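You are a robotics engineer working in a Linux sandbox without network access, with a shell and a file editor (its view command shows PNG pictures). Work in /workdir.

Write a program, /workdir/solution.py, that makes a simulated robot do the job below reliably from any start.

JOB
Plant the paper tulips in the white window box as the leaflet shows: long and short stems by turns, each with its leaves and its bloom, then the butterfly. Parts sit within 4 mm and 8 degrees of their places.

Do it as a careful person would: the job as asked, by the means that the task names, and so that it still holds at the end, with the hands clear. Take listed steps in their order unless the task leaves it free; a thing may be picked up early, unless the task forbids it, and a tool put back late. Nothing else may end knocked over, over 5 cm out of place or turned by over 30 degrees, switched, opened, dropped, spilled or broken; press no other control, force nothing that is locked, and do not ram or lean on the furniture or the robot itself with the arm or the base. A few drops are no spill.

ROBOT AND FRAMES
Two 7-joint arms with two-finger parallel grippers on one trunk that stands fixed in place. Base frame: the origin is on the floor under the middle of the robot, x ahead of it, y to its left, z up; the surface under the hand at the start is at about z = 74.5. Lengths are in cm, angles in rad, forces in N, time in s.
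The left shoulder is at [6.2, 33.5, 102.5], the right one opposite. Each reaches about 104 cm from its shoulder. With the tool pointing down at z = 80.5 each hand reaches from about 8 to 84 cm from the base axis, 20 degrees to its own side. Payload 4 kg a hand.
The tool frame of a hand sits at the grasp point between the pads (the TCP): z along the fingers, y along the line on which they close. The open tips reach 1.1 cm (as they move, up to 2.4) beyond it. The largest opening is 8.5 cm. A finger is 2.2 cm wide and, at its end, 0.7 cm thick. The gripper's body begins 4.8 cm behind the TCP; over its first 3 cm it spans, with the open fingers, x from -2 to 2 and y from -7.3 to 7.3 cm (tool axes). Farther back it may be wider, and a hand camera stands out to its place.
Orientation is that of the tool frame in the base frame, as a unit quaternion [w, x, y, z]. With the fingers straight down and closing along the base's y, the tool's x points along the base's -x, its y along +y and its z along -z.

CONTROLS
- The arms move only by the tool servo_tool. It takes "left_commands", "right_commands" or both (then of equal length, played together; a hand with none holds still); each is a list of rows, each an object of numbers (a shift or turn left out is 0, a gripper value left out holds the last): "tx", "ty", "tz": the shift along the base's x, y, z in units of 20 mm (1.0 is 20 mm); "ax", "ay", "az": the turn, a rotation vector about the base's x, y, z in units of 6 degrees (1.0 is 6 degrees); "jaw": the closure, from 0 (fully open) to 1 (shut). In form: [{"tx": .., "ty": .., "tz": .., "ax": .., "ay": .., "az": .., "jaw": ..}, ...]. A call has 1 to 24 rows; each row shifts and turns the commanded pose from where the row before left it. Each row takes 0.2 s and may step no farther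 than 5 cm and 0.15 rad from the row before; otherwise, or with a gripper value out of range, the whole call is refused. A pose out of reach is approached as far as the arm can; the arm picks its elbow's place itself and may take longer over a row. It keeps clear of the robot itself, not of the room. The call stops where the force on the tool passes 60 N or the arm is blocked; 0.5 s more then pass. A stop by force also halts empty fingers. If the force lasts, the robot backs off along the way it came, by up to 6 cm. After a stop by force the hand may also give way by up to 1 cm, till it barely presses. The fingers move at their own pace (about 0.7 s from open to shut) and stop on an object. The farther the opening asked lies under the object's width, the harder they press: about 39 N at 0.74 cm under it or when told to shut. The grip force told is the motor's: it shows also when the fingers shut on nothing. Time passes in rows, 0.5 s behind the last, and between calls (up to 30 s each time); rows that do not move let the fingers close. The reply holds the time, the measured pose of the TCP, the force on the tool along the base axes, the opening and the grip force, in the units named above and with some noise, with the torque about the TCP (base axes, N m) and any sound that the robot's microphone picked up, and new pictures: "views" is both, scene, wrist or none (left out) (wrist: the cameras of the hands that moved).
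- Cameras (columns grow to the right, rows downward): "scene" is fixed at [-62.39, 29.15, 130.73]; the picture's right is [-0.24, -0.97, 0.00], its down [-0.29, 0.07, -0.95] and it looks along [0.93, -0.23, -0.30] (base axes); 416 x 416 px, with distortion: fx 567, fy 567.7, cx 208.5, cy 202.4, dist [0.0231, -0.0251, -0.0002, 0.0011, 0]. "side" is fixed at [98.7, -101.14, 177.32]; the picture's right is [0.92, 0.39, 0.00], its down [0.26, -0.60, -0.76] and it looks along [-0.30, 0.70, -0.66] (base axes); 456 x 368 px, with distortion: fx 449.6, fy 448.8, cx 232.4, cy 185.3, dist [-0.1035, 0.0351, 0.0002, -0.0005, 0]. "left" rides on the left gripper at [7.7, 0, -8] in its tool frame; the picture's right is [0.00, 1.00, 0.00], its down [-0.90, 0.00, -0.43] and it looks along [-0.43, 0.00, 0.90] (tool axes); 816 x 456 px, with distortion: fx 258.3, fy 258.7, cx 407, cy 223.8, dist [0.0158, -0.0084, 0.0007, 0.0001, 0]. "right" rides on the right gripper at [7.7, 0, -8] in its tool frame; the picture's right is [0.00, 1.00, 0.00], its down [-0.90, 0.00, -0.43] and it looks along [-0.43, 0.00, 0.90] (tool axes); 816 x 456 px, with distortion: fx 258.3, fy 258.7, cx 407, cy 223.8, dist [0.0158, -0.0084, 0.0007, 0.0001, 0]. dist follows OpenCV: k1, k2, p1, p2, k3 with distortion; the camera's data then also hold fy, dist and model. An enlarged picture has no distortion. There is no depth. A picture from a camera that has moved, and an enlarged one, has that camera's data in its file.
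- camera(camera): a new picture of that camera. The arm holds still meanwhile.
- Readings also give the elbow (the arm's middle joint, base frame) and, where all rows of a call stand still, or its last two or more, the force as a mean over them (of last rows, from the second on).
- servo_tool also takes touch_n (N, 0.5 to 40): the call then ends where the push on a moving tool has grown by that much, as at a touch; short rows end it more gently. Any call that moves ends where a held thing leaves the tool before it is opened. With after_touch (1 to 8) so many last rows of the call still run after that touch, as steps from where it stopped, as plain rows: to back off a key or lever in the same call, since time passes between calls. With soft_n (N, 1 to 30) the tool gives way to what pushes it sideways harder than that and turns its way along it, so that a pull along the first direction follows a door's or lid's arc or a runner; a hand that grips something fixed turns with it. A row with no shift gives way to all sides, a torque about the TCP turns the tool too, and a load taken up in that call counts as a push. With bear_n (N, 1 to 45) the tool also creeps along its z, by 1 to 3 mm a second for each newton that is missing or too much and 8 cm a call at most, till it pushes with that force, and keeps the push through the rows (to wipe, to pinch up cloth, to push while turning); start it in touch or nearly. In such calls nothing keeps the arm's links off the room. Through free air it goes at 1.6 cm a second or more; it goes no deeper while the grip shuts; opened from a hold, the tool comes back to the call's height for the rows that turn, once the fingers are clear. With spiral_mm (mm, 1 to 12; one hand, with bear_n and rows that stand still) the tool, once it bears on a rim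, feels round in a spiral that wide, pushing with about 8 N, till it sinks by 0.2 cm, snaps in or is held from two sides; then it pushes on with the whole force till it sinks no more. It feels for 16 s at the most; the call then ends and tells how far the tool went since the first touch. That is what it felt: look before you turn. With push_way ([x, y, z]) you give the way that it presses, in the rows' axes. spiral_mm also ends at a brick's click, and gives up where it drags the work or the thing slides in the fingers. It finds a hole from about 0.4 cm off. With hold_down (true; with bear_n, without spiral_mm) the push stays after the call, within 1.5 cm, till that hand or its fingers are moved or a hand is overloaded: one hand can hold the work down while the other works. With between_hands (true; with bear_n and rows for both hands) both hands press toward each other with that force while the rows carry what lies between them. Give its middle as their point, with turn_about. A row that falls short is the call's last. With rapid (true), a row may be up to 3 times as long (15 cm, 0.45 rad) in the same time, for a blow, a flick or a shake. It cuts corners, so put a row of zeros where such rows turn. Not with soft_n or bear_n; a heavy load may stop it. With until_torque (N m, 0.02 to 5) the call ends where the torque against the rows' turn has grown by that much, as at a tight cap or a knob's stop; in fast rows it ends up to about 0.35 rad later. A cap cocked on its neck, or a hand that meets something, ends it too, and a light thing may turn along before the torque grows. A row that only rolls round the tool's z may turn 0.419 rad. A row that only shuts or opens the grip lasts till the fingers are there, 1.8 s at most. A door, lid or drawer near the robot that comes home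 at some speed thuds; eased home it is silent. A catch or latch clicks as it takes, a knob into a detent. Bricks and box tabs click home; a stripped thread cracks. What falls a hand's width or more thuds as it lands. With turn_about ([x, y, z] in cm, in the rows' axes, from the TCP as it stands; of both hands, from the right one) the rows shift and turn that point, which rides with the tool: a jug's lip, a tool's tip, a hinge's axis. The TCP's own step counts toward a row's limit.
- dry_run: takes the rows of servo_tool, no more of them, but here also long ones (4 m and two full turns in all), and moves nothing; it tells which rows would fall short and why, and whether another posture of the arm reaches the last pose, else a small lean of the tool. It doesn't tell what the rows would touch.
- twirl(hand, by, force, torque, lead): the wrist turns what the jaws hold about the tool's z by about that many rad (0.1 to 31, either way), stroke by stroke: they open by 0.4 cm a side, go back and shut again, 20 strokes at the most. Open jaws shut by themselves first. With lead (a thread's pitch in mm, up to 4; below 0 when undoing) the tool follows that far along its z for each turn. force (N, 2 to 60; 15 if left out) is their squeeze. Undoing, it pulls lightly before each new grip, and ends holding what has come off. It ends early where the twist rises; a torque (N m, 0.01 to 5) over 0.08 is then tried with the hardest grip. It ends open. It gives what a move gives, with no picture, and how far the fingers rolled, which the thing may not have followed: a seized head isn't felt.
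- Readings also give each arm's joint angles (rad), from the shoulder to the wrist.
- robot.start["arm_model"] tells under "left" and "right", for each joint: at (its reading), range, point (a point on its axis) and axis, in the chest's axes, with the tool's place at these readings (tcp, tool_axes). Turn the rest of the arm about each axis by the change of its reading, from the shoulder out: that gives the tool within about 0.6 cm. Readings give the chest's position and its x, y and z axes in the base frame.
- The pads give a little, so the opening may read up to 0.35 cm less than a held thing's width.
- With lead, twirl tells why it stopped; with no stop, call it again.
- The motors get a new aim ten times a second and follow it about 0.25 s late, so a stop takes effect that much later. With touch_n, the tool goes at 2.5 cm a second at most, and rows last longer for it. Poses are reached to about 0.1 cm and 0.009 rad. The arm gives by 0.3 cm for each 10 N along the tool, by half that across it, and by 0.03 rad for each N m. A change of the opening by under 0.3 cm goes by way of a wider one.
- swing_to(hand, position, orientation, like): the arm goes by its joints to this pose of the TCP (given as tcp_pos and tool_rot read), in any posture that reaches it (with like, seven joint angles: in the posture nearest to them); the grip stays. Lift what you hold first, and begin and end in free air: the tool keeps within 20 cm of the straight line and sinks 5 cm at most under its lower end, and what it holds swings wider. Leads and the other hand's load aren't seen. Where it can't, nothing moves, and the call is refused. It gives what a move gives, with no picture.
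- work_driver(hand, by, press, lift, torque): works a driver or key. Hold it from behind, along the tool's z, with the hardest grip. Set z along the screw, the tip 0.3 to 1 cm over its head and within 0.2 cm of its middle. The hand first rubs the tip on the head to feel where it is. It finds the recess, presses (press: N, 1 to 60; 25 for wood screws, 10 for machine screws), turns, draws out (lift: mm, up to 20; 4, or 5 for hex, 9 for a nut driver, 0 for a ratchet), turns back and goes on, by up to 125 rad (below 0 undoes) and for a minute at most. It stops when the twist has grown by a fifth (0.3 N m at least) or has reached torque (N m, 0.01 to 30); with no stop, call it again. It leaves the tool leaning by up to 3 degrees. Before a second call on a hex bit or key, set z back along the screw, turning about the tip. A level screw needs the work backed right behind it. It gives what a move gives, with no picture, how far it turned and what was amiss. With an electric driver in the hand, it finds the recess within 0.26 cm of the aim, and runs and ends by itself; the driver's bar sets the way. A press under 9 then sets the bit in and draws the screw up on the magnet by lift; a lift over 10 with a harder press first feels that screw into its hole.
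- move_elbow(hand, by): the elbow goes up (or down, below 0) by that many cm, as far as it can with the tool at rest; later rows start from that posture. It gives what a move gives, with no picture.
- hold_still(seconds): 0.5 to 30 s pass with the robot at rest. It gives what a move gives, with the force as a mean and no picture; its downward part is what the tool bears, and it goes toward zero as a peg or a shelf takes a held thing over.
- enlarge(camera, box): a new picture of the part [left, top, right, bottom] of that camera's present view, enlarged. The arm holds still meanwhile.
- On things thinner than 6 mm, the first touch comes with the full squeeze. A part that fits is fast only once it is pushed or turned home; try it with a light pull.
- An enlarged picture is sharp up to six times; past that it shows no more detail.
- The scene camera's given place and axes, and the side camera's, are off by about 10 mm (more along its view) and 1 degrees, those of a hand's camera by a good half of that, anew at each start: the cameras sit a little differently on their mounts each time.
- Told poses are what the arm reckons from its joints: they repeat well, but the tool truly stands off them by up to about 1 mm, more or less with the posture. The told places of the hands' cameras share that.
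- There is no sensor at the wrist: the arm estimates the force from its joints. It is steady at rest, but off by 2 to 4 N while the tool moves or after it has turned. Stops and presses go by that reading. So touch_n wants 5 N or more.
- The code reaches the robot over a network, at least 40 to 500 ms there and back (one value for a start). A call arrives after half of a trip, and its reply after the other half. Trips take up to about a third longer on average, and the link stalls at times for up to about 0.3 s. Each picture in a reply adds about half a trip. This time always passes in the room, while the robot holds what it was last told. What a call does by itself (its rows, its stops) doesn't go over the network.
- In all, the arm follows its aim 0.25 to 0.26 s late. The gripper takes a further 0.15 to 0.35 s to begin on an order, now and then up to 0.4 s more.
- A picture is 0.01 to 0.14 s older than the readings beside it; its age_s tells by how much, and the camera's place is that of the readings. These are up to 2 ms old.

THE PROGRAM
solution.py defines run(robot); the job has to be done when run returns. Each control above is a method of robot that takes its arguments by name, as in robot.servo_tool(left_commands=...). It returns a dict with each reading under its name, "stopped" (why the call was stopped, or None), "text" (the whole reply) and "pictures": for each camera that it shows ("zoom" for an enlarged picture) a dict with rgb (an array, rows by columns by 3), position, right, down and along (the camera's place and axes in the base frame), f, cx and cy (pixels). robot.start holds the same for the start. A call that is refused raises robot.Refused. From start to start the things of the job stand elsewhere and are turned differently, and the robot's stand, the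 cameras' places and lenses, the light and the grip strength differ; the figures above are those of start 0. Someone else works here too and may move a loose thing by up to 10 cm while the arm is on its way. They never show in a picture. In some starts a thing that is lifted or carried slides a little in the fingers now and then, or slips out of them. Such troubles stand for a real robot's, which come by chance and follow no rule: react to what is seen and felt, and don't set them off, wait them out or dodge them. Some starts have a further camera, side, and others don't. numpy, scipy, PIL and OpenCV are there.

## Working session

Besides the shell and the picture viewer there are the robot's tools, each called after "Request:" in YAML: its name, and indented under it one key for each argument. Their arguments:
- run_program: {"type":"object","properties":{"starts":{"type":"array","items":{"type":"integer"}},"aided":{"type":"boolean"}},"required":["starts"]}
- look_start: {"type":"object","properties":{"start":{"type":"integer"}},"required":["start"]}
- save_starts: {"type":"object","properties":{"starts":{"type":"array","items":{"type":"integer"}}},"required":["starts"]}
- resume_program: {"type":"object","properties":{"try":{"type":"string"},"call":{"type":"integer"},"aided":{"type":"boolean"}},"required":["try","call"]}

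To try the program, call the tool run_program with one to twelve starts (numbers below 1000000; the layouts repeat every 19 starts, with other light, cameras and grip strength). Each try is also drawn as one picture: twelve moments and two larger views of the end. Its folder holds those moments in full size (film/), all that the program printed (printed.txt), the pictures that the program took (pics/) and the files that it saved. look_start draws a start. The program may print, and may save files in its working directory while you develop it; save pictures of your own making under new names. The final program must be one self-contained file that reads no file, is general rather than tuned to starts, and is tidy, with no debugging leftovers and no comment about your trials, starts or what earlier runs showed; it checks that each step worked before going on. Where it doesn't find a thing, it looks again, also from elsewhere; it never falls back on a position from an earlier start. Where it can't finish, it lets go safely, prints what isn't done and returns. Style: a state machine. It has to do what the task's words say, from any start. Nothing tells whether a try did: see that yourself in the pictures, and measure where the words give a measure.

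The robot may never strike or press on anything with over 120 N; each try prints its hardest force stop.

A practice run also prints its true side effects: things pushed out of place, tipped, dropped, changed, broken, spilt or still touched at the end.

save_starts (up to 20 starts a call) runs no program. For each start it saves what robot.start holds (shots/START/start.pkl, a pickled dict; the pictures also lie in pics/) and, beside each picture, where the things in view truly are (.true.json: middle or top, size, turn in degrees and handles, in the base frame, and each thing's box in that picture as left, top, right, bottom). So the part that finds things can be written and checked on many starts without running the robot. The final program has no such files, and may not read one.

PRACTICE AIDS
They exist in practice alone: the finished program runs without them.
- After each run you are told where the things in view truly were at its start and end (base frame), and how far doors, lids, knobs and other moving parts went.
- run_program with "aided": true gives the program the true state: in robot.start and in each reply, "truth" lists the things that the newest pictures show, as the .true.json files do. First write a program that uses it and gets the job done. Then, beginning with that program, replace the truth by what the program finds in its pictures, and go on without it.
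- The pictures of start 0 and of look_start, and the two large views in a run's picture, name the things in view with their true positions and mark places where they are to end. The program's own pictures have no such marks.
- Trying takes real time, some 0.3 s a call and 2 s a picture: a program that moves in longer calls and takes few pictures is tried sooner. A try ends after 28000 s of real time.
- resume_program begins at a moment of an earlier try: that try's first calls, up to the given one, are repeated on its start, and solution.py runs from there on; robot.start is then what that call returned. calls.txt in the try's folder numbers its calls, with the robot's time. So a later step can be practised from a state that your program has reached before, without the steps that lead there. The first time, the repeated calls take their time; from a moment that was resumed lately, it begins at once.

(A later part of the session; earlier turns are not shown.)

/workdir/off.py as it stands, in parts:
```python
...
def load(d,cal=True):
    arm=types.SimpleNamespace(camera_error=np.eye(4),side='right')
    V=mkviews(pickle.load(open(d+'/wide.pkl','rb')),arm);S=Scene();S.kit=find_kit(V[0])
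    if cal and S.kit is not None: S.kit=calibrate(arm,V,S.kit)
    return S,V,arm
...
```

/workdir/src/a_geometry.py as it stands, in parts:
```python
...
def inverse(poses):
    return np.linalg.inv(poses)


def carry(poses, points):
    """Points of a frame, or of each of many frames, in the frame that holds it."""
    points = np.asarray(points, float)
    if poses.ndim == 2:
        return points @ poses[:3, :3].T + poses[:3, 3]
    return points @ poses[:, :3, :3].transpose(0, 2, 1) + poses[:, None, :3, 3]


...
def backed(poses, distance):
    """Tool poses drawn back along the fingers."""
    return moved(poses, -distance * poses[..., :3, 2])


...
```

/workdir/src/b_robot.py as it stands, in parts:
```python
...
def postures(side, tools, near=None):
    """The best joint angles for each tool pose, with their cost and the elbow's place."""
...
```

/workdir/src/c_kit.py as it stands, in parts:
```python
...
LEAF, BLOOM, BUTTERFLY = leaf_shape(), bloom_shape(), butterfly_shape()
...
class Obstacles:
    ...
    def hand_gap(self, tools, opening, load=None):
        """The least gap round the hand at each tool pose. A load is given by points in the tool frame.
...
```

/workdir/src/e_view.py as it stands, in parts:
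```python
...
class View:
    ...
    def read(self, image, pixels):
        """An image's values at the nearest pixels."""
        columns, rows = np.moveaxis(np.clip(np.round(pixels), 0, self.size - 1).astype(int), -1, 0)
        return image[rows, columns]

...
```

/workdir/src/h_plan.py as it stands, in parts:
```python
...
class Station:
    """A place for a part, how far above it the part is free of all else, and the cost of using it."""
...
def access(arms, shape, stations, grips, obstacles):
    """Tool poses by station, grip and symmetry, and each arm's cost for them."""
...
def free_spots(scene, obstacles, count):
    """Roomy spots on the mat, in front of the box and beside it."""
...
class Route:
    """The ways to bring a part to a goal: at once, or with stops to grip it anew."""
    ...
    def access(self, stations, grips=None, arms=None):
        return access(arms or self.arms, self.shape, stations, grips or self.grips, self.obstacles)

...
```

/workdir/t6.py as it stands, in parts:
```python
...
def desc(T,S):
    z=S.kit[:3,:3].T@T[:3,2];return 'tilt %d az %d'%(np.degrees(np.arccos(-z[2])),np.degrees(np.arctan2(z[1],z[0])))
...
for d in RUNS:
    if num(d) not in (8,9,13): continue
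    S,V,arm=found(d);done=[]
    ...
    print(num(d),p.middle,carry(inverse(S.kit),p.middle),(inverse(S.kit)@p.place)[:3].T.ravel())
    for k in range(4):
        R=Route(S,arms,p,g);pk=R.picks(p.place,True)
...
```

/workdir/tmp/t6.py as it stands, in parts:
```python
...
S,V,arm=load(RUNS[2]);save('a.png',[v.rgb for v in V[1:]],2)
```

```bash
cd /workdir && cat > t7.py <<'E'
exec(open('t6.py').read().replace("(8,9,13)","(9,)").split("    for k in range(4):")[0]+'''
    R=Route(S,arms,p,g);ob=R.obstacles
    tl,c=R.access([Station.at(p.place,LEAF,ob)]);a,_,gi,sy=np.nonzero(np.isfinite(c));print(a,gi,c[np.isfinite(c)],[desc(tl[0,i,j],S) for i,j in zip(gi,sy)],[R.grips[i].width for i in gi])
    st,leave,onw=R.detours;print(free_spots(S,ob,4))
    for s_,l in zip(st,leave):
        if abs(s_.place[2,0])>.9:
            for i in gi[:2]:
              for sy in LEAF.symmetries:
                T=s_.place@sy@R.grips[i].hold
                if T[2,2]<0 and T[2,0]>0 and np.isfinite(postures('right',T[None])[1][0]): print(carry(inverse(S.kit),s_.place[:3,3]).round(),desc(T,S),'leave %.1f'%l,ob.hand_gap(np.array([T,backed(T,2.75),backed(T,5.5)]),R.grips[i].opening),postures('right',T[None])[1])
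''')
E
OMP_NUM_THREADS=1 timeout 550 python -u t7.py 2>&1 | tail -50
```

```text
9 [ 93.06 -50.11  74.63] [54.65 -8.85 -0.75] [ 0.28 -0.01  0.96 -0.04 -1.    0.    0.96 -0.04 -0.28 51.98 -8.73  0.03]
[0 0 0 0] [152 154 156 158] [0.12 0.12 0.71 0.44] ['tilt 43 az -2', 'tilt 43 az -2', 'tilt 51 az -2', 'tilt 51 az -2'] [2.65, 3.3, 2.65, 3.3]
[array([  3. , -10.5,   0. ]), array([12. , -9.5,  0. ]), array([ -7. , -16.5,   0. ]), array([25. , -9.5,  0. ])]
[  0. -11.   1.] tilt 65 az 2 leave inf [-0.87 -0.46 -0.34] [0.45]
[  0. -11.   1.] tilt 65 az 2 leave inf [-1.17 -0.48 -0.33] [0.44]
[  1. -13.   1.] tilt 65 az 47 leave 15.7 [0.29 1.17 1.63] [1.11]
[  1. -13.   1.] tilt 65 az 47 leave 15.7 [-0.27  0.91  1.79] [1.]
[  3. -13.   1.] tilt 65 az 92 leave inf [-0.88 -0.48 -0.33] [0.52]
[  3. -13.   1.] tilt 65 az 92 leave inf [-1.15 -0.48 -0.35] [0.47]
[  5. -12.   1.] tilt 65 az 137 leave 14.1 [-0.54 -0.46 -0.31] [0.43]
[  5. -12.   1.] tilt 65 az 137 leave 14.1 [-0.47 -0.52 -0.34] [0.42]
[ 1. -9.  1.] tilt 65 az -42 leave 14.1 [-1.36 -2.87 -2.01] [1.03]
[ 1. -9.  1.] tilt 65 az -42 leave 14.1 [-1.6  -1.87 -1.02] [0.92]
[ 12. -12.   1.] tilt 65 az 92 leave inf [-0.53  0.31  1.22] [0.14]
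[ 12. -12.   1.] tilt 65 az 92 leave inf [-0.49 -0.13  1.24] [0.13]
[-10. -17.   1.] tilt 65 az 2 leave 14.3 [-0.47 -0.11  0.24] [0.57]
[-10. -17.   1.] tilt 65 az 2 leave 14.3 [-0.39 -0.03  0.41] [0.56]
[ -4. -16.   1.] tilt 65 az -177 leave 14.2 [-1.65 -0.46 -0.38] [0.5]
[ -4. -16.   1.] tilt 65 az -177 leave 14.2 [-1.81 -1.04 -0.43] [0.49]
[ -9. -15.   1.] tilt 65 az -42 leave 14.1 [-0.84 -0.59  0.6 ] [0.81]
[ -9. -15.   1.] tilt 65 az -42 leave 14.1 [-0.55 -0.2   0.51] [0.75]
[ 22. -10.   1.] tilt 65 az 2 leave 15.6 [-0.52 -0.51 -0.27] [0.25]
[ 22. -10.   1.] tilt 65 az 2 leave 15.6 [-0.64 -0.5  -0.37] [0.24]
[ 25. -12.   1.] tilt 65 az 92 leave inf [-0.94 -0.5  -0.34] [0.23]
[ 25. -12.   1.] tilt 65 az 92 leave inf [-1.69 -0.46 -0.27] [0.23]
```

```bash
cd /workdir && cat lib0.py | sed -n 1,200p | grep -n -i -A6 "def zoom" ; python - <<'E'
import pickle,glob
L=pickle.load(open('/workdir/runs/007_start9/log.pkl','rb'));print(type(L),len(L));print(L[0] if not isinstance(L[0],dict) else L[0].keys())
E
grep -n -i enlarge runs/007_start9/calls.txt | head -3; tail -3 runs/007_start9/calls.txt | cut -c1-300; cat runs/007_start9/pics/$(ls runs/007_start9/pics | grep json | sed -n 6p) | head -c 700; grep -rh "stopped\|left the\|slip" runs/00*/printed.txt | cut -c1-220 | head
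```

```text
35:def zoom(robot,A,P,w,tag=''):
36-    c=cam(A);u,v=proj(c,P);h=w*456/816
37-    u=np.clip(u,w/2,816-w/2);v=np.clip(v,h/2,456-h/2)
38-    r=robot.enlarge(camera=A.h,box=[int(u-w/2),int(v-h/2),int(u+w/2),int(v+h/2)])
39-    LOG.append((tag,r));return r
40-def lookpose(P,dist,az,el,roll=0):
41-    # camera at distance dist from P, looking along azimuth az, el below the horizon; roll 0 = camera on top
<class 'list'> 8
('held', {'stopped': None, 'text': '3.14 times; it has an f, cx and cy of its own', '3.14 times; it has an f, cx and cy of its own': '', 'truth': [{'name': 'long paper stem', 'centre': [46.2, 0.2, 91.4], 'size': [1.0, 1.0, 16.0], 'yaw': -44.0, 'tilt': 0, 'foot_top_z': [83.4, 99.5]}, {'name': 'paper leaf pair', 'centre': [74.5, -44.5, 78.9], 'size': [2.6, 7.0, 7.0], 'yaw': 141.0, 'tilt': 0, 'foot_top_z': [75.4, 82.4]}, {'name': 'red paper tulip', 'centre': [61.8, -34.8, 77.9], 'size': [3.7, 3.7, 5.0], 'yaw': -77.0, 'tilt': 0, 'foot_top_z': [75.4, 80.4]}, {'name': 'short paper stem', 'centre': [39.1, -6.9, 81.9], 'size': [1.0, 1.0, 13.0], 'yaw': -45.0, 'tilt': 0, 'foot_top_z': [75.4, 88.4]}, {'name': 'paper leaf pair', 'centre': [93.4, -50.5, 74.5], 'size': [2.6, 7.0, 7.0], 'yaw': 133.0, 'tilt': 106, 'foot_top_z': [72.3, 76.7]}, {'name': 'yellow paper tulip', 'centre': [51.2, -7.9, 77.9], 'size': [3.7, 3.7, 5.0], 'yaw': -10.0, 'tilt': 0, 'foot_top_z': [75.4, 80.4]}, {'name': 'long paper stem', 'centre': [49.7, 3.7, 83.4], 'size': [1.0, 1.0, 16.0], 'yaw': -45.0, 'tilt': 0, 'foot_top_z': [75.4, 91.4]}, {'name': 'paper leaf pair', 'centre': [83.4, -34.6, 78.9], 'size': [2.6, 7.0, 7.0], 'yaw': -141.0, 'tilt': 0, 'foot_top_z': [75.4, 82.4]}, {'name': 'pink paper tulip', 'centre': [78.4, -36.7, 77.9], 'size': [3.7, 3.7, 5.0], 'yaw': -141.0, 'tilt': 0, 'foot_top_z':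 [75.4, 80.4]}, {'name': 'short paper stem', 'centre': [42.6, -3.4, 81.9], 'size': [1.0, 1.0, 13.0], 'yaw': -45.0, 'tilt': 0, 'foot_top_z': [75.4, 88.4]}, {'name': 'paper leaf pair', 'centre': [94.6, -38.3, 78.9], 'size': [2.6, 7.0, 7.0], 'yaw': -129.0, 'tilt': 0, 'foot_top_z': [75.4, 82.4]}, {'name': 'purple paper tulip', 'centre': [51.3, -21.6, 77.9], 'size': [3.7, 3.7, 5.0], 'yaw': 148.0, 'tilt': 0, 'foot_top_z': [75.4, 80.4]}, {'name': 'long paper stem', 'centre': [53.2, 7.2, 83.4], 'size': [1.0, 1.0, 16.0], 'yaw': -45.0, 'tilt': 0, 'foot_top_z': [75.4, 91.4]}, {'name': 'paper leaf pair', 'centre': [102.1, -31.7, 78.9], 'size': [2.6, 7.0, 7.0], 'yaw': 92.0, 'tilt': 0, 'foot_top_z': [75.4, 82.4]}, {'name': 'orange paper tulip', 'centre': [64.9, -26.7, 77.9], 'size': [3.7, 3.7, 5.0], 'yaw': 122.0, 'tilt': 0, 'foot_top_z': [75.4, 80.4]}, {'name': 'blue butterfly pick', 'centre': [54.3, 18.5, 75.6], 'size': [5.0, 1.7, 11.8], 'yaw': 153.0, 'tilt': 88, 'foot_top_z': [74.0, 77.2]}], 'pictures': {'zoom': {'position': array([ 51.25,   1.98, 106.28]), 'right': array([ 3.422e-01, -9.396e-01, -4.000e-04]), 'down': array([-0.9241, -0.3366,  0.1811]), 'along': array([-0.1703, -0.0616, -0.9835]), 'f': 810.0, 'cx': 407.9, 'cy': 93.1, 'age_s': 0.045, 'rgb': array([[[131, 117, 106],
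        [128, 112, 102],
        [128, 113, 102],
        ...,
        [126, 117, 114],
        [128, 119, 115],
        [131, 121, 117]],

       [[127, 112, 102],
        [126, 110, 100],
        [125, 109,  99],
        ...,
        [124, 115, 110],
        [125, 116, 112],
        [129, 120, 116]],

       [[124, 108,  98],
        [124, 108,  99],
        [124, 108,  99],
        ...,
        [125, 116, 113],
        [125, 116, 113],
        [127, 118, 115]],

       ...,

       [[187, 172, 158],
        [189, 171, 158],
        [189, 173, 161],
        ...,
        [232, 207, 187],
        [232, 207, 188],
        [233, 208, 190]],

       [[187, 173, 159],
        [189, 173, 159],
        [190, 174, 162],
        ...,
        [232, 206, 187],
        [231, 205, 187],
        [231, 206, 188]],

       [[190, 174, 159],
        [191, 174, 160],
        [190, 173, 162],
        ...,
        [230, 204, 185],
        [227, 203, 183],
        [228, 204, 184]]], shape=(453, 816, 3), dtype=uint8)}}})
7:7 15.9 s enlarge
10:10 19.2 s enlarge
33:33 52.5 s enlarge
99 142.7 s servo_tool
100 143.0 s camera
101 143.5 s camera
{"position": [65.69, -3.44, 103.18], "right": [0.3421, -0.9397, 0.0003], "down": [-0.924, -0.3363, 0.1818], "along": [-0.1707, -0.0626, -0.9834], "f": 1503.0, "cx": 407.9, "cy": 172.9, "age_s": 0.04}{'stopped': None, 'text': 'right hand would fall short: row 2, 3, 4 (row 2: joint 4 at its end (1 is at the shoulder); short by 25.0 cm and 0.0 rad; no clear posture reaches the last pose from here; it does with the tool
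{'stopped': None, 'text': 'right hand would fall short: row 2, 3, 4 (row 2: joint 4 at its end (1 is at the shoulder); short by 25.0 cm and 0.0 rad; no clear posture reaches the last pose from here; it does with the tool
```

```bash
cd /workdir; ls -la . src; wc -l src/*.py; cat src/a_geometry.py src/b_robot.py
```

```text
.:
total 128
drwxr-xr-x  8 agent agent  4096 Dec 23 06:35 .
drwxr-xr-x 22 root  root   4096 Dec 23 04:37 ..
-rw-r--r--  1 agent agent  1815 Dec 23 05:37 dev_tail1.py
-rw-r--r--  1 agent agent  5261 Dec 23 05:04 lib0.py
-rw-r--r--  1 agent agent   676 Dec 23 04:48 mont.py
-rw-r--r--  1 agent agent  3337 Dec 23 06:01 off.py
drwxr-xr-x  2 agent agent  4096 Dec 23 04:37 pics
drwxr-xr-x 23 agent agent  4096 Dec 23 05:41 runs
drwxr-xr-x 21 agent agent  4096 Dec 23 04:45 shots
-rw-r--r--  1 agent agent 37143 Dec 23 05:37 solution.py
drwxr-xr-x  2 agent agent  4096 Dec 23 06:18 src
drwxr-xr-x  3 agent agent  4096 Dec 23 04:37 start0
-rw-r--r--  1 agent agent   815 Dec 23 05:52 t1.py
-rw-r--r--  1 agent agent   943 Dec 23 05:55 t2.py
-rw-r--r--  1 agent agent  1598 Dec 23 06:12 t3.py
-rw-r--r--  1 agent agent   175 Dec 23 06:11 t4.py
-rw-r--r--  1 agent agent  1452 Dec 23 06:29 t5.py
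-rw-r--r--  1 agent agent  1310 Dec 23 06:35 t6.py
-rw-r--r--  1 agent agent   831 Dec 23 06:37 t7.py
-rw-r--r--  1 agent agent   542 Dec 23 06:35 t8.py
drwxr-xr-x  2 agent agent  4096 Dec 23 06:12 tmp
-rw-r--r--  1 agent agent   970 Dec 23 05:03 tri.py

src:
total 88
drwxr-xr-x 2 agent agent  4096 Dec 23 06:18 .
drwxr-xr-x 8 agent agent  4096 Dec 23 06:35 ..
-rw-r--r-- 1 agent agent  5048 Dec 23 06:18 a_geometry.py
-rw-r--r-- 1 agent agent  6457 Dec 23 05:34 b_robot.py
-rw-r--r-- 1 agent agent  9815 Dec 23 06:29 c_kit.py
-rw-r--r-- 1 agent agent  8170 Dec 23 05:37 d_arm.py
-rw-r--r-- 1 agent agent  4927 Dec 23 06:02 e_view.py
-rw-r--r-- 1 agent agent  6329 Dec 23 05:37 f_box.py
-rw-r--r-- 1 agent agent 15024 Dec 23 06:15 g_fit.py
-rw-r--r-- 1 agent agent 12120 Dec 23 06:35 h_plan.py
  139 src/a_geometry.py
  134 src/b_robot.py
  222 src/c_kit.py
  162 src/d_arm.py
   98 src/e_view.py
  124 src/f_box.py
  287 src/g_fit.py
  240 src/h_plan.py
 1406 total
"""Plants the paper tulips in the window box as the leaflet shows.

A state machine finds the box, calibrates the hand camera on its holes and locates every part
by fitting its shape to the pictures. It then fetches, checks and seats one part after another.
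Lengths are in cm and poses are 4 x 4 matrices in the base frame, unless a name says otherwise.
"""
from dataclasses import dataclass, field
from functools import cached_property, lru_cache
from itertools import combinations, product

import cv2
import numpy as np
from scipy import ndimage
from scipy.optimize import least_squares
from scipy.spatial import ConvexHull, cKDTree
from scipy.spatial.transform import Rotation

# ---------------------------------------------------------------------------------------------
# Geometry

X, Y, Z = np.eye(3)
SIGNS = np.array(list(product((-1, 1), repeat=3)))


def length(vectors):
    return np.linalg.norm(vectors, axis=-1)


def unit(vectors):
    vectors = np.asarray(vectors, float)
    return vectors / np.maximum(length(vectors), 1e-9)[..., None]


def pose(position=(0, 0, 0), axes=np.eye(3)):
    result = np.eye(4)
    result[:3, :3], result[:3, 3] = axes, position
    return result


def turn(axis, degrees):
    return pose(axes=Rotation.from_rotvec(np.radians(degrees) * np.asarray(axis)).as_matrix())


def frame(position, y, z):
    """The pose with this z axis and the y axis nearest to y."""
    z = unit(z)
    x = unit(np.cross(y, z))
    return pose(position, np.column_stack([x, np.cross(z, x), z]))


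def inverse(poses):
    return np.linalg.inv(poses)


def carry(poses, points):
    """Points of a frame, or of each of many frames, in the frame that holds it."""
    points = np.asarray(points, float)
    if poses.ndim == 2:
        return points @ poses[:3, :3].T + poses[:3, 3]
    return points @ poses[:, :3, :3].transpose(0, 2, 1) + poses[:, None, :3, 3]


def moved(poses, shift):
    result = poses.copy()
    result[..., :3, 3] += shift
    return result


def backed(poses, distance):
    """Tool poses drawn back along the fingers."""
    return moved(poses, -distance * poses[..., :3, 2])


def rotation_between(start, end):
    return Rotation.from_matrix(end[:3, :3] @ start[:3, :3].T).as_rotvec()


def angle_between(first, second):
    trace = (first[..., :3, :3] * second[..., :3, :3]).sum((-1, -2))
    return np.degrees(np.arccos(np.clip((trace - 1) / 2, -1, 1)))


def twisted(start, step, about):
    """A pose after a small shift (step[:3]) and a turn (step[3:]) about a point."""
    axes = Rotation.from_rotvec(step[3:]).as_matrix()
    return pose(about + step[:3] - axes @ about, axes) @ start


def straight_path(stops, pace, swivel=0.12):
    """Poses along straight lines through the stops, the first included."""
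    path = [stops[0]]
    for start, end in zip(stops, stops[1:]):
        step = np.r_[end[:3, 3] - start[:3, 3], rotation_between(start, end)]
        count = int(max(1, np.ceil(length(step[:3]) / pace), np.ceil(length(step[3:]) / swivel)))
        path += [twisted(start, step * (i + 1) / count, start[:3, 3]) for i in range(count)]


def line(start, end, spacing):
    count = int(np.ceil(length(np.subtract(end, start)) / spacing)) + 1
    return np.linspace(start, end, max(count, 2))


def block(low, high, within=np.eye(4)):
    """A box, as its pose and half sizes, from two opposite corners in a frame."""
    low, high = np.array(low, float), np.array(high, float)
    return within @ pose((low + high) / 2), np.abs(high - low) / 2


class Boxes:
    """A set of solid boxes."""

    def __init__(self, blocks):
        self.blocks = list(blocks)
        frames = inverse(np.array([place for place, _ in self.blocks]))
        self.axes = frames[:, :3, :3].transpose(1, 0, 2).reshape(-1, 3).astype(np.float32)
        self.origins = frames[:, :3, 3].T.reshape(-1, 1).astype(np.float32)
        self.halves = np.array([half for _, half in self.blocks], np.float32).T[:, :, None]
        self.corners = np.vstack([carry(place, SIGNS * half) for place, half in self.blocks])

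    def local(self, points):
        flat = np.asarray(points, np.float32).reshape(-1, 3)
        return (self.axes @ flat.T + self.origins).reshape(3, len(self.blocks), len(flat))

    def gap(self, points):
        """Each point's distance from the nearest box, below zero inside one."""
        beyond = np.abs(self.local(points)) - self.halves
        outside = np.sqrt((np.maximum(beyond, 0) ** 2).sum(0))
        return (outside + np.minimum(beyond.max(0), 0)).min(0).reshape(np.shape(points)[:-1])

    def hide(self, eye, points, spare=0.4):
        """Whether a box lies between the eye and each point."""
        start = self.local(eye)
        way = self.local(points) - start + 1e-6
        first, second = (-self.halves - start) / way, (self.halves - start) / way
        enter, leave = np.minimum(first, second).max(0), np.maximum(first, second).min(0)
        return ((enter < leave) & (enter > 0) & (enter < 1 - spare / length(points - eye))).any(0)


# ---------------------------------------------------------------------------------------------
# The robot's build

UPPER_ARM, FOREARM, HAND_LENGTH = 42.08, 31.44, 30.95
SHOULDERS = {"right": np.array([6, -33, 102.48]), "left": np.array([6, 33, 102.48])}
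JOINT_SENSE = {"right": np.array([1, 1, -1, 1, -1, 1, -1]), "left": np.array([-1, 1, 1, 1, 1, 1, 1])}
JOINT_LOW = np.array([-3.054, -2.199, -3.054, 0.035, -3.054, -2.042, -3.054])
JOINT_HIGH = np.array([3.054, 2.199, 3.054, 2.53, 3.054, 2.042, 3.054])
ELBOW_SWIVELS = np.radians(np.arange(-60, 61, 15))
ARM_RADIUS = 5.5
FULL_OPENING = 8.52
PAD_LENGTH, PAD_WIDTH = 3.75, 2.2
CAMERA_MOUNT = frame((7.7, 0, -8), (-0.9026, 0, -0.4305), (-0.4305, 0, 0.9026))


def tip_reach(opening):
    """How far the finger tips reach beyond the TCP at this opening."""
    return np.sqrt(5.75 ** 2 - (opening / 2 - 0.56) ** 2) - 3.3


@lru_cache(maxsize=None)
def hand_shape(opening):
    """The hand as boxes in the tool frame. The first two are the pads."""
    inner, tip = opening / 2, tip_reach(opening)
    crank = 0.8 * (1 - opening / FULL_OPENING)
    rocker = (3.06 + 3.17 * np.cos(crank - 0.12), -8.35 + 3.17 * np.sin(crank - 0.12))
    knuckle = (inner + 2.56, tip - 5.1)

    def link(start, end, half_width, half_thickness):
        start, end = np.r_[0, start], np.r_[0, end]
        half = np.array([half_width, half_thickness, length(end - start) / 2 + 0.4])
        return frame((start + end) / 2, np.cross(end - start, X), end - start), half

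    finger = [
        block((-1.1, inner, tip - PAD_LENGTH), (1.1, inner + 0.75, tip)),
        block((-0.8, inner + 0.7, tip - 4.4), (0.8, inner + 1.45, tip - 1.3)),
        link((inner + 0.8, tip - 4.45), knuckle, 1.35, 0.55),
        link(knuckle, rocker, 1.35, 0.55),
        link((inner + 0.76, tip - 4.45), (1.32, -7.75), 1.95, 0.55),
    ]
    both = [(side @ place, half) for place, half in finger for side in (np.eye(4), turn(Z, 180))]
    return Boxes(both + [
        block((-2, -6.0, -9.6), (2, 6.0, -6.2)),
        block((-3.8, -4.3, -14), (3.8, 4.3, -7.8)),
        block((6.2, -1.4, -12), (9.8, 1.4, -6.6)),
        block((-4.7, -4.8, -19), (9.2, 4.8, -11.8)),
        block((-5.9, -2.5, -14.5), (0, 2.5, -10.6)),
        block((-4.6, -4.6, -HAND_LENGTH - 3), (4.6, 4.6, -14)),
    ])


def arm_frames(side, joints):
    """The tool's pose, and each joint's axis and a point on it."""
    axes, place = np.eye(3), SHOULDERS[side]
    joint_axes, joint_points = np.empty((7, 3)), np.empty((7, 3))
    hand = 1 if side == "right" else -1
    links = ((0, 0), (-1.18, 0), (0, UPPER_ARM), (1.28, 0), (0, FOREARM), (0, 0), (0, HAND_LENGTH))
    for i, (aside, onward) in enumerate(links):
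        angle = joints[i] * JOINT_SENSE[side][i]
        c, s = np.cos(angle), np.sin(angle)
        joint_axes[i], joint_points[i] = axes[:, 2 - i % 2] * JOINT_SENSE[side][i], place
        axes = axes @ ([[c, 0, s], [0, 1, 0], [-s, 0, c]] if i % 2 else [[c, -s, 0], [s, c, 0], [0, 0, 1]])
        place = place + axes @ (0, hand * aside, onward)
    return pose(place, axes * (-1, -1, 1)), joint_axes, joint_points


def joint_strain(joints):
    """How awkward a posture is; without end at the joints' limits."""
    room = np.minimum(joints - JOINT_LOW, JOINT_HIGH - joints)
    near_limit = (np.maximum(0.45 - room, 0) ** 2).sum(-1)
    twist = (joints ** 2 * (0.12, 0, 0.12, 0, 0.1, 0, 0.06)).sum(-1)
    return np.where(room.min(-1) > 0.07, 8 * near_limit + twist, np.inf)


def postures(side, tools, near=None):
    """The best joint angles for each tool pose, with their cost and the elbow's place."""
    def dot(a, b):
        return (a * b).sum(-1)

    def spin(angle, a, b):
        return np.cos(angle)[..., None] * a + np.sin(angle)[..., None] * b

    wrist = (backed(tools, HAND_LENGTH)[:, :3, 3] - SHOULDERS[side])[:, None]
    span, way = length(wrist), unit(wrist)
    along = (UPPER_ARM ** 2 - FOREARM ** 2 + span ** 2) / (2 * span)
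    across = np.sqrt(np.maximum(UPPER_ARM ** 2 - along ** 2, 0))
    up = unit(Z - way * way[..., 2:])
    elbow = way * along[..., None] + across[..., None] * spin(ELBOW_SWIVELS, up, np.cross(way, up))
    upper, fore = unit(elbow), unit(wrist - elbow)
    q1, q2 = np.arctan2(upper[..., 1], upper[..., 0]), np.arccos(upper[..., 2])
    y2 = spin(q1, Y, -X)
    x2 = np.cross(y2, upper)
    q3, q4 = np.arctan2(dot(fore, y2), dot(fore, x2)), np.arccos(np.clip(dot(fore, upper), -1, 1))
    y4 = spin(q3, y2, -x2)
    tool_x, tool_y, tool_z = (tools[:, None, :3, i] for i in range(3))
    q5 = np.arctan2(dot(tool_z, y4), dot(tool_z, np.cross(y4, fore)))
    q6 = np.arccos(np.clip(dot(tool_z, fore), -1, 1))
    q7 = np.arctan2(-dot(tool_y, fore), dot(tool_x, fore))
    branches = []
    for shoulder, hand in product((0, 1), repeat=2):
        flips = np.pi * np.array([shoulder, 0, shoulder, 0, hand, 0, hand])
        angles = np.stack([q1, q2 * (1 - 2 * shoulder), q3, q4, q5, q6 * (1 - 2 * hand), q7], -1)
        branches.append((angles + flips + np.pi) % (2 * np.pi) - np.pi)
    joints = np.concatenate(branches, 1) * JOINT_SENSE[side]
    cost = joint_strain(joints) + np.tile(ELBOW_SWIVELS, 4) ** 2
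    if near is not None:
        cost += 0.15 * ((joints - near) ** 2).sum(-1)
    cost[(span[:, 0] >= UPPER_ARM + FOREARM) | (wrist[:, 0, 0] < 12)] = np.inf
    rows, best = np.arange(len(tools)), cost.argmin(1)
    return joints[rows, best], cost[rows, best], elbow[rows, best % len(ELBOW_SWIVELS)] + SHOULDERS[side]


def follow(side, joints, path):
    """Joint angles and elbow places as the servo follows a path; None if it would fall short."""
    track, elbows = [], []
    for goal in path:
        before = joints
        for _ in range(12):
            tool, axes, points = arm_frames(side, joints)
            error = np.r_[(goal[:3, 3] - tool[:3, 3]) / 100, rotation_between(tool, goal)]
            if length(error * (5, 5, 5, 1, 1, 1)) < 0.003:
                break
            jacobian = np.vstack([np.cross(axes, tool[:3, 3] - points).T / 100, axes.T])
            step = jacobian.T @ np.linalg.solve(jacobian @ jacobian.T + 1e-5 * np.eye(6), error)
            joints = joints + step / max(1, np.abs(step).max() / 0.2)
        else:
            return None
        if np.abs(joints - before).max() > 0.6 or np.isinf(joint_strain(joints)):
            return None
        track.append(joints)
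        elbows.append(points[3])
    return np.array(track), np.array(elbows)
```

```bash
cd /workdir; cat src/c_kit.py
```

```text
# ---------------------------------------------------------------------------------------------
# The kit. Its frame lies on the mat under hole 1, with x along the row and y toward the leaflet.

SURFACE_HEIGHT = 74.5
MAT_THICKNESS = 0.9
SOIL_LEVEL, HOLE_DEPTH, SOCKET_DEPTH = 4.5, 3.5, 2.0
HOLES = np.array([(x, 0, SOIL_LEVEL) for x in (0, 5.5, 11, 16.5, 22, 27.7)])
RACK_LEVEL = 2.65
RACK_HOLES = np.array([(-14, y, RACK_LEVEL) for y in np.arange(-16.5, 9, 5)])
PEGS = [(x, -15) for x in np.arange(-0.5, 28, 7)] + [(40.8, y) for y in np.arange(-17, 10, 6.5)]
MAT = ((-23.3, -22.3, -MAT_THICKNESS), (49.6, 31, 0))
WINDOW_BOX = ((-3.5, -3.5, 0), (30.8, 3.5, SOIL_LEVEL + 0.1))
RACK = ((-15.5, -18.7, 0), (-12.5, 10.7, RACK_LEVEL))
TABLE = ((-24.8, -23.8, -40), (52.2, 34, -MAT_THICKNESS))
NEXT_TABLE = ((52.2, -44, -40), (140, 34, -2.9))
CHEST = ((-20, -47, 0), (17, 47, 74.5))
WALL = ((-200, 34, -75), (200, 80, 150))
CLOTH = (((57.3, 1.5, -3), (80, 16, 7)), ((60, -5, -3), (80, 1.5, 5)))
LEAFLET = ((-7.5, 0, 0), (34.8, 12, 30.5), pose((0, 11, 0)) @ turn(X, -30))
BLOOM_ORDER = ("red", "yellow", "pink", "purple", "orange")


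class Shape:
    """A kind of part: its convex pieces, the turns that leave it as it was, a point in its thick,
    and the ways that point down when it rests on a table."""

    def __init__(self, pieces, symmetries, core, downs):
        self.pieces = [np.array(piece, float) for piece in pieces]
        self.symmetries, self.core = np.array(symmetries), np.array(core)
        self.rests = [inverse(frame((0, 0, 0), X + 2 * Y, -np.array(down))) for down in downs]
        self.corners = np.vstack(self.pieces)
        self.skin = self.sample(0.2)
        self.points = self.thin_out(np.vstack([self.corners, self.skin]), 0.55)
        self.middle = self.skin.mean(0)
        self.radius = length(self.corners - self.middle).max()

    def sample(self, spacing):
        points = []
        for piece in self.pieces:
            for a, b, c in piece[ConvexHull(piece).simplices]:
                points += [line(a, end, spacing) for end in line(b, c, spacing)]
        return self.thin_out(np.vstack(points), spacing)

    @staticmethod
    def thin_out(points, spacing):
        """Some of the points, earlier ones by choice, with none of the rest farther than the spacing."""
        kept, tree = np.ones(len(points), bool), cKDTree(points)
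        for i, point in enumerate(points):
            if kept[i]:
                kept[tree.query_ball_point(point, spacing)] = False
                kept[i] = True
        return points[kept]

    def distance(self, first, second):
        """How far the shape's corners are apart at two places, at most, with its symmetries allowed for."""
        return length(carry(first @ self.symmetries, self.corners) - carry(second, self.corners)).max(1).min()


def turns_about_z(count):
    return [turn(Z, 360 * i / count) for i in range(count)]


def round_piece(*rings):
    angles = np.radians(np.arange(0, 360, 22.5))
    return [(r * np.cos(a), r * np.sin(a), z) for r, z in rings for a in angles]


def square_piece(*rings):
    return [(x * half, y * half, z) for half, z in rings for x in (-1, 1) for y in (-1, 1)]


def stem_shape(size):
    rod = round_piece((0.33, 0), (0.5, 0.4), (0.5, size - 0.4), (0.33, size))
    ends = (np.eye(4), pose((0, 0, size)) @ turn(X, 180))
    return Shape([rod], [end @ spin for end in ends for spin in turns_about_z(24)], (0, 0, size / 2), [-Z, X])


def leaf_shape():
    half = np.array([(0, 3.41, 7.0), (1.3, 1.67, 4.43), (1.03, 1.03, 2.4), (0, 0.92, 0.86)])
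    half = np.vstack([half, half + (0, 0.08, -0.03)])
    blades = [half * (x, y, 1) for x in (-1, 1) for y in (-1, 1)]
    sleeve = square_piece((0.88, 0), (1.03, 2.8))
    return Shape([sleeve] + blades, turns_about_z(2), (0, 0, 1.5), [-Z, (1, 0, -0.1), (0, 0.94, -0.35)])


def bloom_shape():
    body = square_piece((0.85, 0), (1.65, 1.15), (1.65, 2.25), (1.55, 3.03))
    bud = square_piece((0.9, 3.03)) + [(0, 0, 4.73)]
    petal = [(1.85, 0, 5.0), (1.55, 1.55, 3.03), (1.55, -1.55, 3.03), (1.65, 0, 2.25), (1.1, 0, 3.03)]
    petals = [carry(spin, petal) for spin in turns_about_z(4)]
    return Shape([body, bud] + petals, turns_about_z(4), (0, 0, 2.2), [-Z, (1, 0, -0.05), Z])


def butterfly_shape():
    stick = round_piece((0.24, 0), (0.4, 0.4), (0.4, 9.85))
    upper = np.array([(0.2, 0.55, 10.32), (2.49, 1.18, 11.77), (2.19, 1.13, 9.6), (0.2, 0.55, 9.3)])
    lower = np.array([(0.2, 0.55, 9.15), (1.8, 1.02, 9.4), (1.89, 1.05, 8.0), (0.71, 0.7, 7.42)])
    wings = [np.vstack([wing, wing + (0, 0.14, 0)]) * (x, 1, 1) for wing in (upper, lower) for x in (-1, 1)]
    return Shape([stick] + wings, [np.eye(4)], (0, 0.8, 9.7), [-Z, (0, 0.99, -0.1), (0.55, -0.83, 0), (-0.55, -0.83, 0)])


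LONG_STEM, SHORT_STEM = stem_shape(16), stem_shape(13)
LEAF, BLOOM, BUTTERFLY = leaf_shape(), bloom_shape(), butterfly_shape()
STEMS = (LONG_STEM, SHORT_STEM)
RODS = (*STEMS, BUTTERFLY)


@dataclass(eq=False)
class Part:
    """One loose part: where it was last seen (None when that is unknown), and in which views."""
    name: str
    shape: Shape
    colour: str
    place: np.ndarray = None
    views: list = field(default_factory=list)

    @property
    def middle(self):
        return carry(self.place, self.shape.middle)


def kit_parts():
    parts = [Part("long stem", LONG_STEM, "green") for _ in range(3)]
    parts += [Part("short stem", SHORT_STEM, "green") for _ in range(2)]
    parts += [Part("leaf pair", LEAF, "green") for _ in range(5)]
    parts += [Part(f"{colour} bloom", BLOOM, colour) for colour in BLOOM_ORDER]
    return parts + [Part("butterfly", BUTTERFLY, "blue")]


def fixture_points():
    """The kit's thin and sharp fixtures as points: pegs and upper edges."""
    points = [line((x, y, 0.3), (x, y, 1.8), 0.8) + 0.3 * SIGNS[i] * (1, 1, 0) for x, y in PEGS for i in (0, 2, 4, 6)]
    for low, high, *within in (WINDOW_BOX, RACK, LEAFLET):
        ring = [(low[0], low[1]), (high[0], low[1]), (high[0], high[1]), (low[0], high[1])]
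        edges = [line((*a, high[2]), (*b, high[2]), 1.0) for a, b in zip(ring, ring[1:] + ring[:1])]
        points.append(carry(within[0] if within else np.eye(4), np.vstack(edges)))
    return np.vstack(points)


class Obstacles:
    """What a hand has to keep clear of: solid boxes and clouds of points."""

    def __init__(self, blocks, points=()):
        self.solids = Boxes(blocks)
        self.points = np.vstack([np.full((1, 3), 1e3), *points]).astype(np.float32)
        self.tree = cKDTree(self.points)

    def gap(self, points):
        return np.minimum(self.solids.gap(points), self.tree.query(points, distance_upper_bound=9)[0])

    def hand_gap(self, tools, opening, load=None):
        """The least gap round the hand at each tool pose. A load is given by points in the tool frame.

        The finger tips may come closer to a solid than the rest, so their gap counts fourfold."""
        hand = hand_shape(round(float(opening), 1))
        probes = hand.corners
        if load is not None:
            probes = np.vstack([probes, load])
            hand = Boxes(hand.blocks + [bounding_block(load)])
        weights = np.where(np.arange(len(probes)) < 4 * len(SIGNS), 4, 1)
        gaps = np.empty(len(tools))
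        for some in np.array_split(np.arange(len(tools)), len(tools) // 200 + 1):
            gaps[some] = (self.solids.gap(carry(tools[some], probes)) * weights).min(1)
            some = some[gaps[some] > -2]
            gaps[some] = np.minimum(gaps[some], cloud_gap(hand, tools[some], self.points))
        return gaps

    def arm_gap(self, tools, elbows):
        wrists = backed(tools, HAND_LENGTH)[:, None, :3, 3]
        probes = wrists + np.linspace(0, 1, 6)[:, None] * (elbows[:, None] - wrists)
        return self.gap(probes).min(1) - ARM_RADIUS


def bounding_block(points):
    middle = points.mean(0)
    within = pose(middle, np.linalg.svd(points - middle, full_matrices=False)[2].T)
    local = carry(inverse(within), points)
    return block(local.min(0), local.max(0), within)


def cloud_gap(boxes, tools, points, enough=3.0):
    """The least gap between boxes that ride on the tool and a cloud of points, for each tool pose."""
    local = carry(inverse(tools).astype(np.float32), points)
    near = ((local > boxes.corners.min(0) - enough) & (local < boxes.corners.max(0) + enough)).all(-1)
    gaps = np.full(near.shape, enough, np.float32)
    gaps[near] = boxes.gap(local[near])
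    return np.minimum(gaps.min(1), enough)


class Scene:
    """What is known of the table."""

    def __init__(self):
        self.kit = None
        self.parts = kit_parts()

    def located(self, but=()):
        return [part for part in self.parts if part.place is not None and part not in but]

    def missing(self):
        return [part for part in self.parts if part.place is None]

    def fixtures(self):
        """The fixed things as boxes, the mat first."""
        solids = [block(*corners, self.kit) for corners in (MAT, TABLE, NEXT_TABLE, WINDOW_BOX, RACK, WALL, *CLOTH)]
        return solids + [block(*LEAFLET[:2], self.kit @ LEAFLET[2]), block(*CHEST)]

    def screens(self):
        """The fixed things that can hide a part."""
        solids = self.fixtures()
        return Boxes([solids[1], *solids[3:]])

    def obstacles(self, but=(), keep_above=None):
        if self.kit is None:
            return Obstacles([block((-200, -200, 0), (200, 200, SURFACE_HEIGHT + 25))])
        solids = self.fixtures()
        if keep_above is not None:
            solids.append(block((*TABLE[0][:2], 0), (*NEXT_TABLE[1][:2], keep_above), self.kit))
        clouds = [carry(part.place, part.shape.points) for part in self.located(but)]
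        return Obstacles(solids, clouds + [carry(self.kit, fixture_points())])
```

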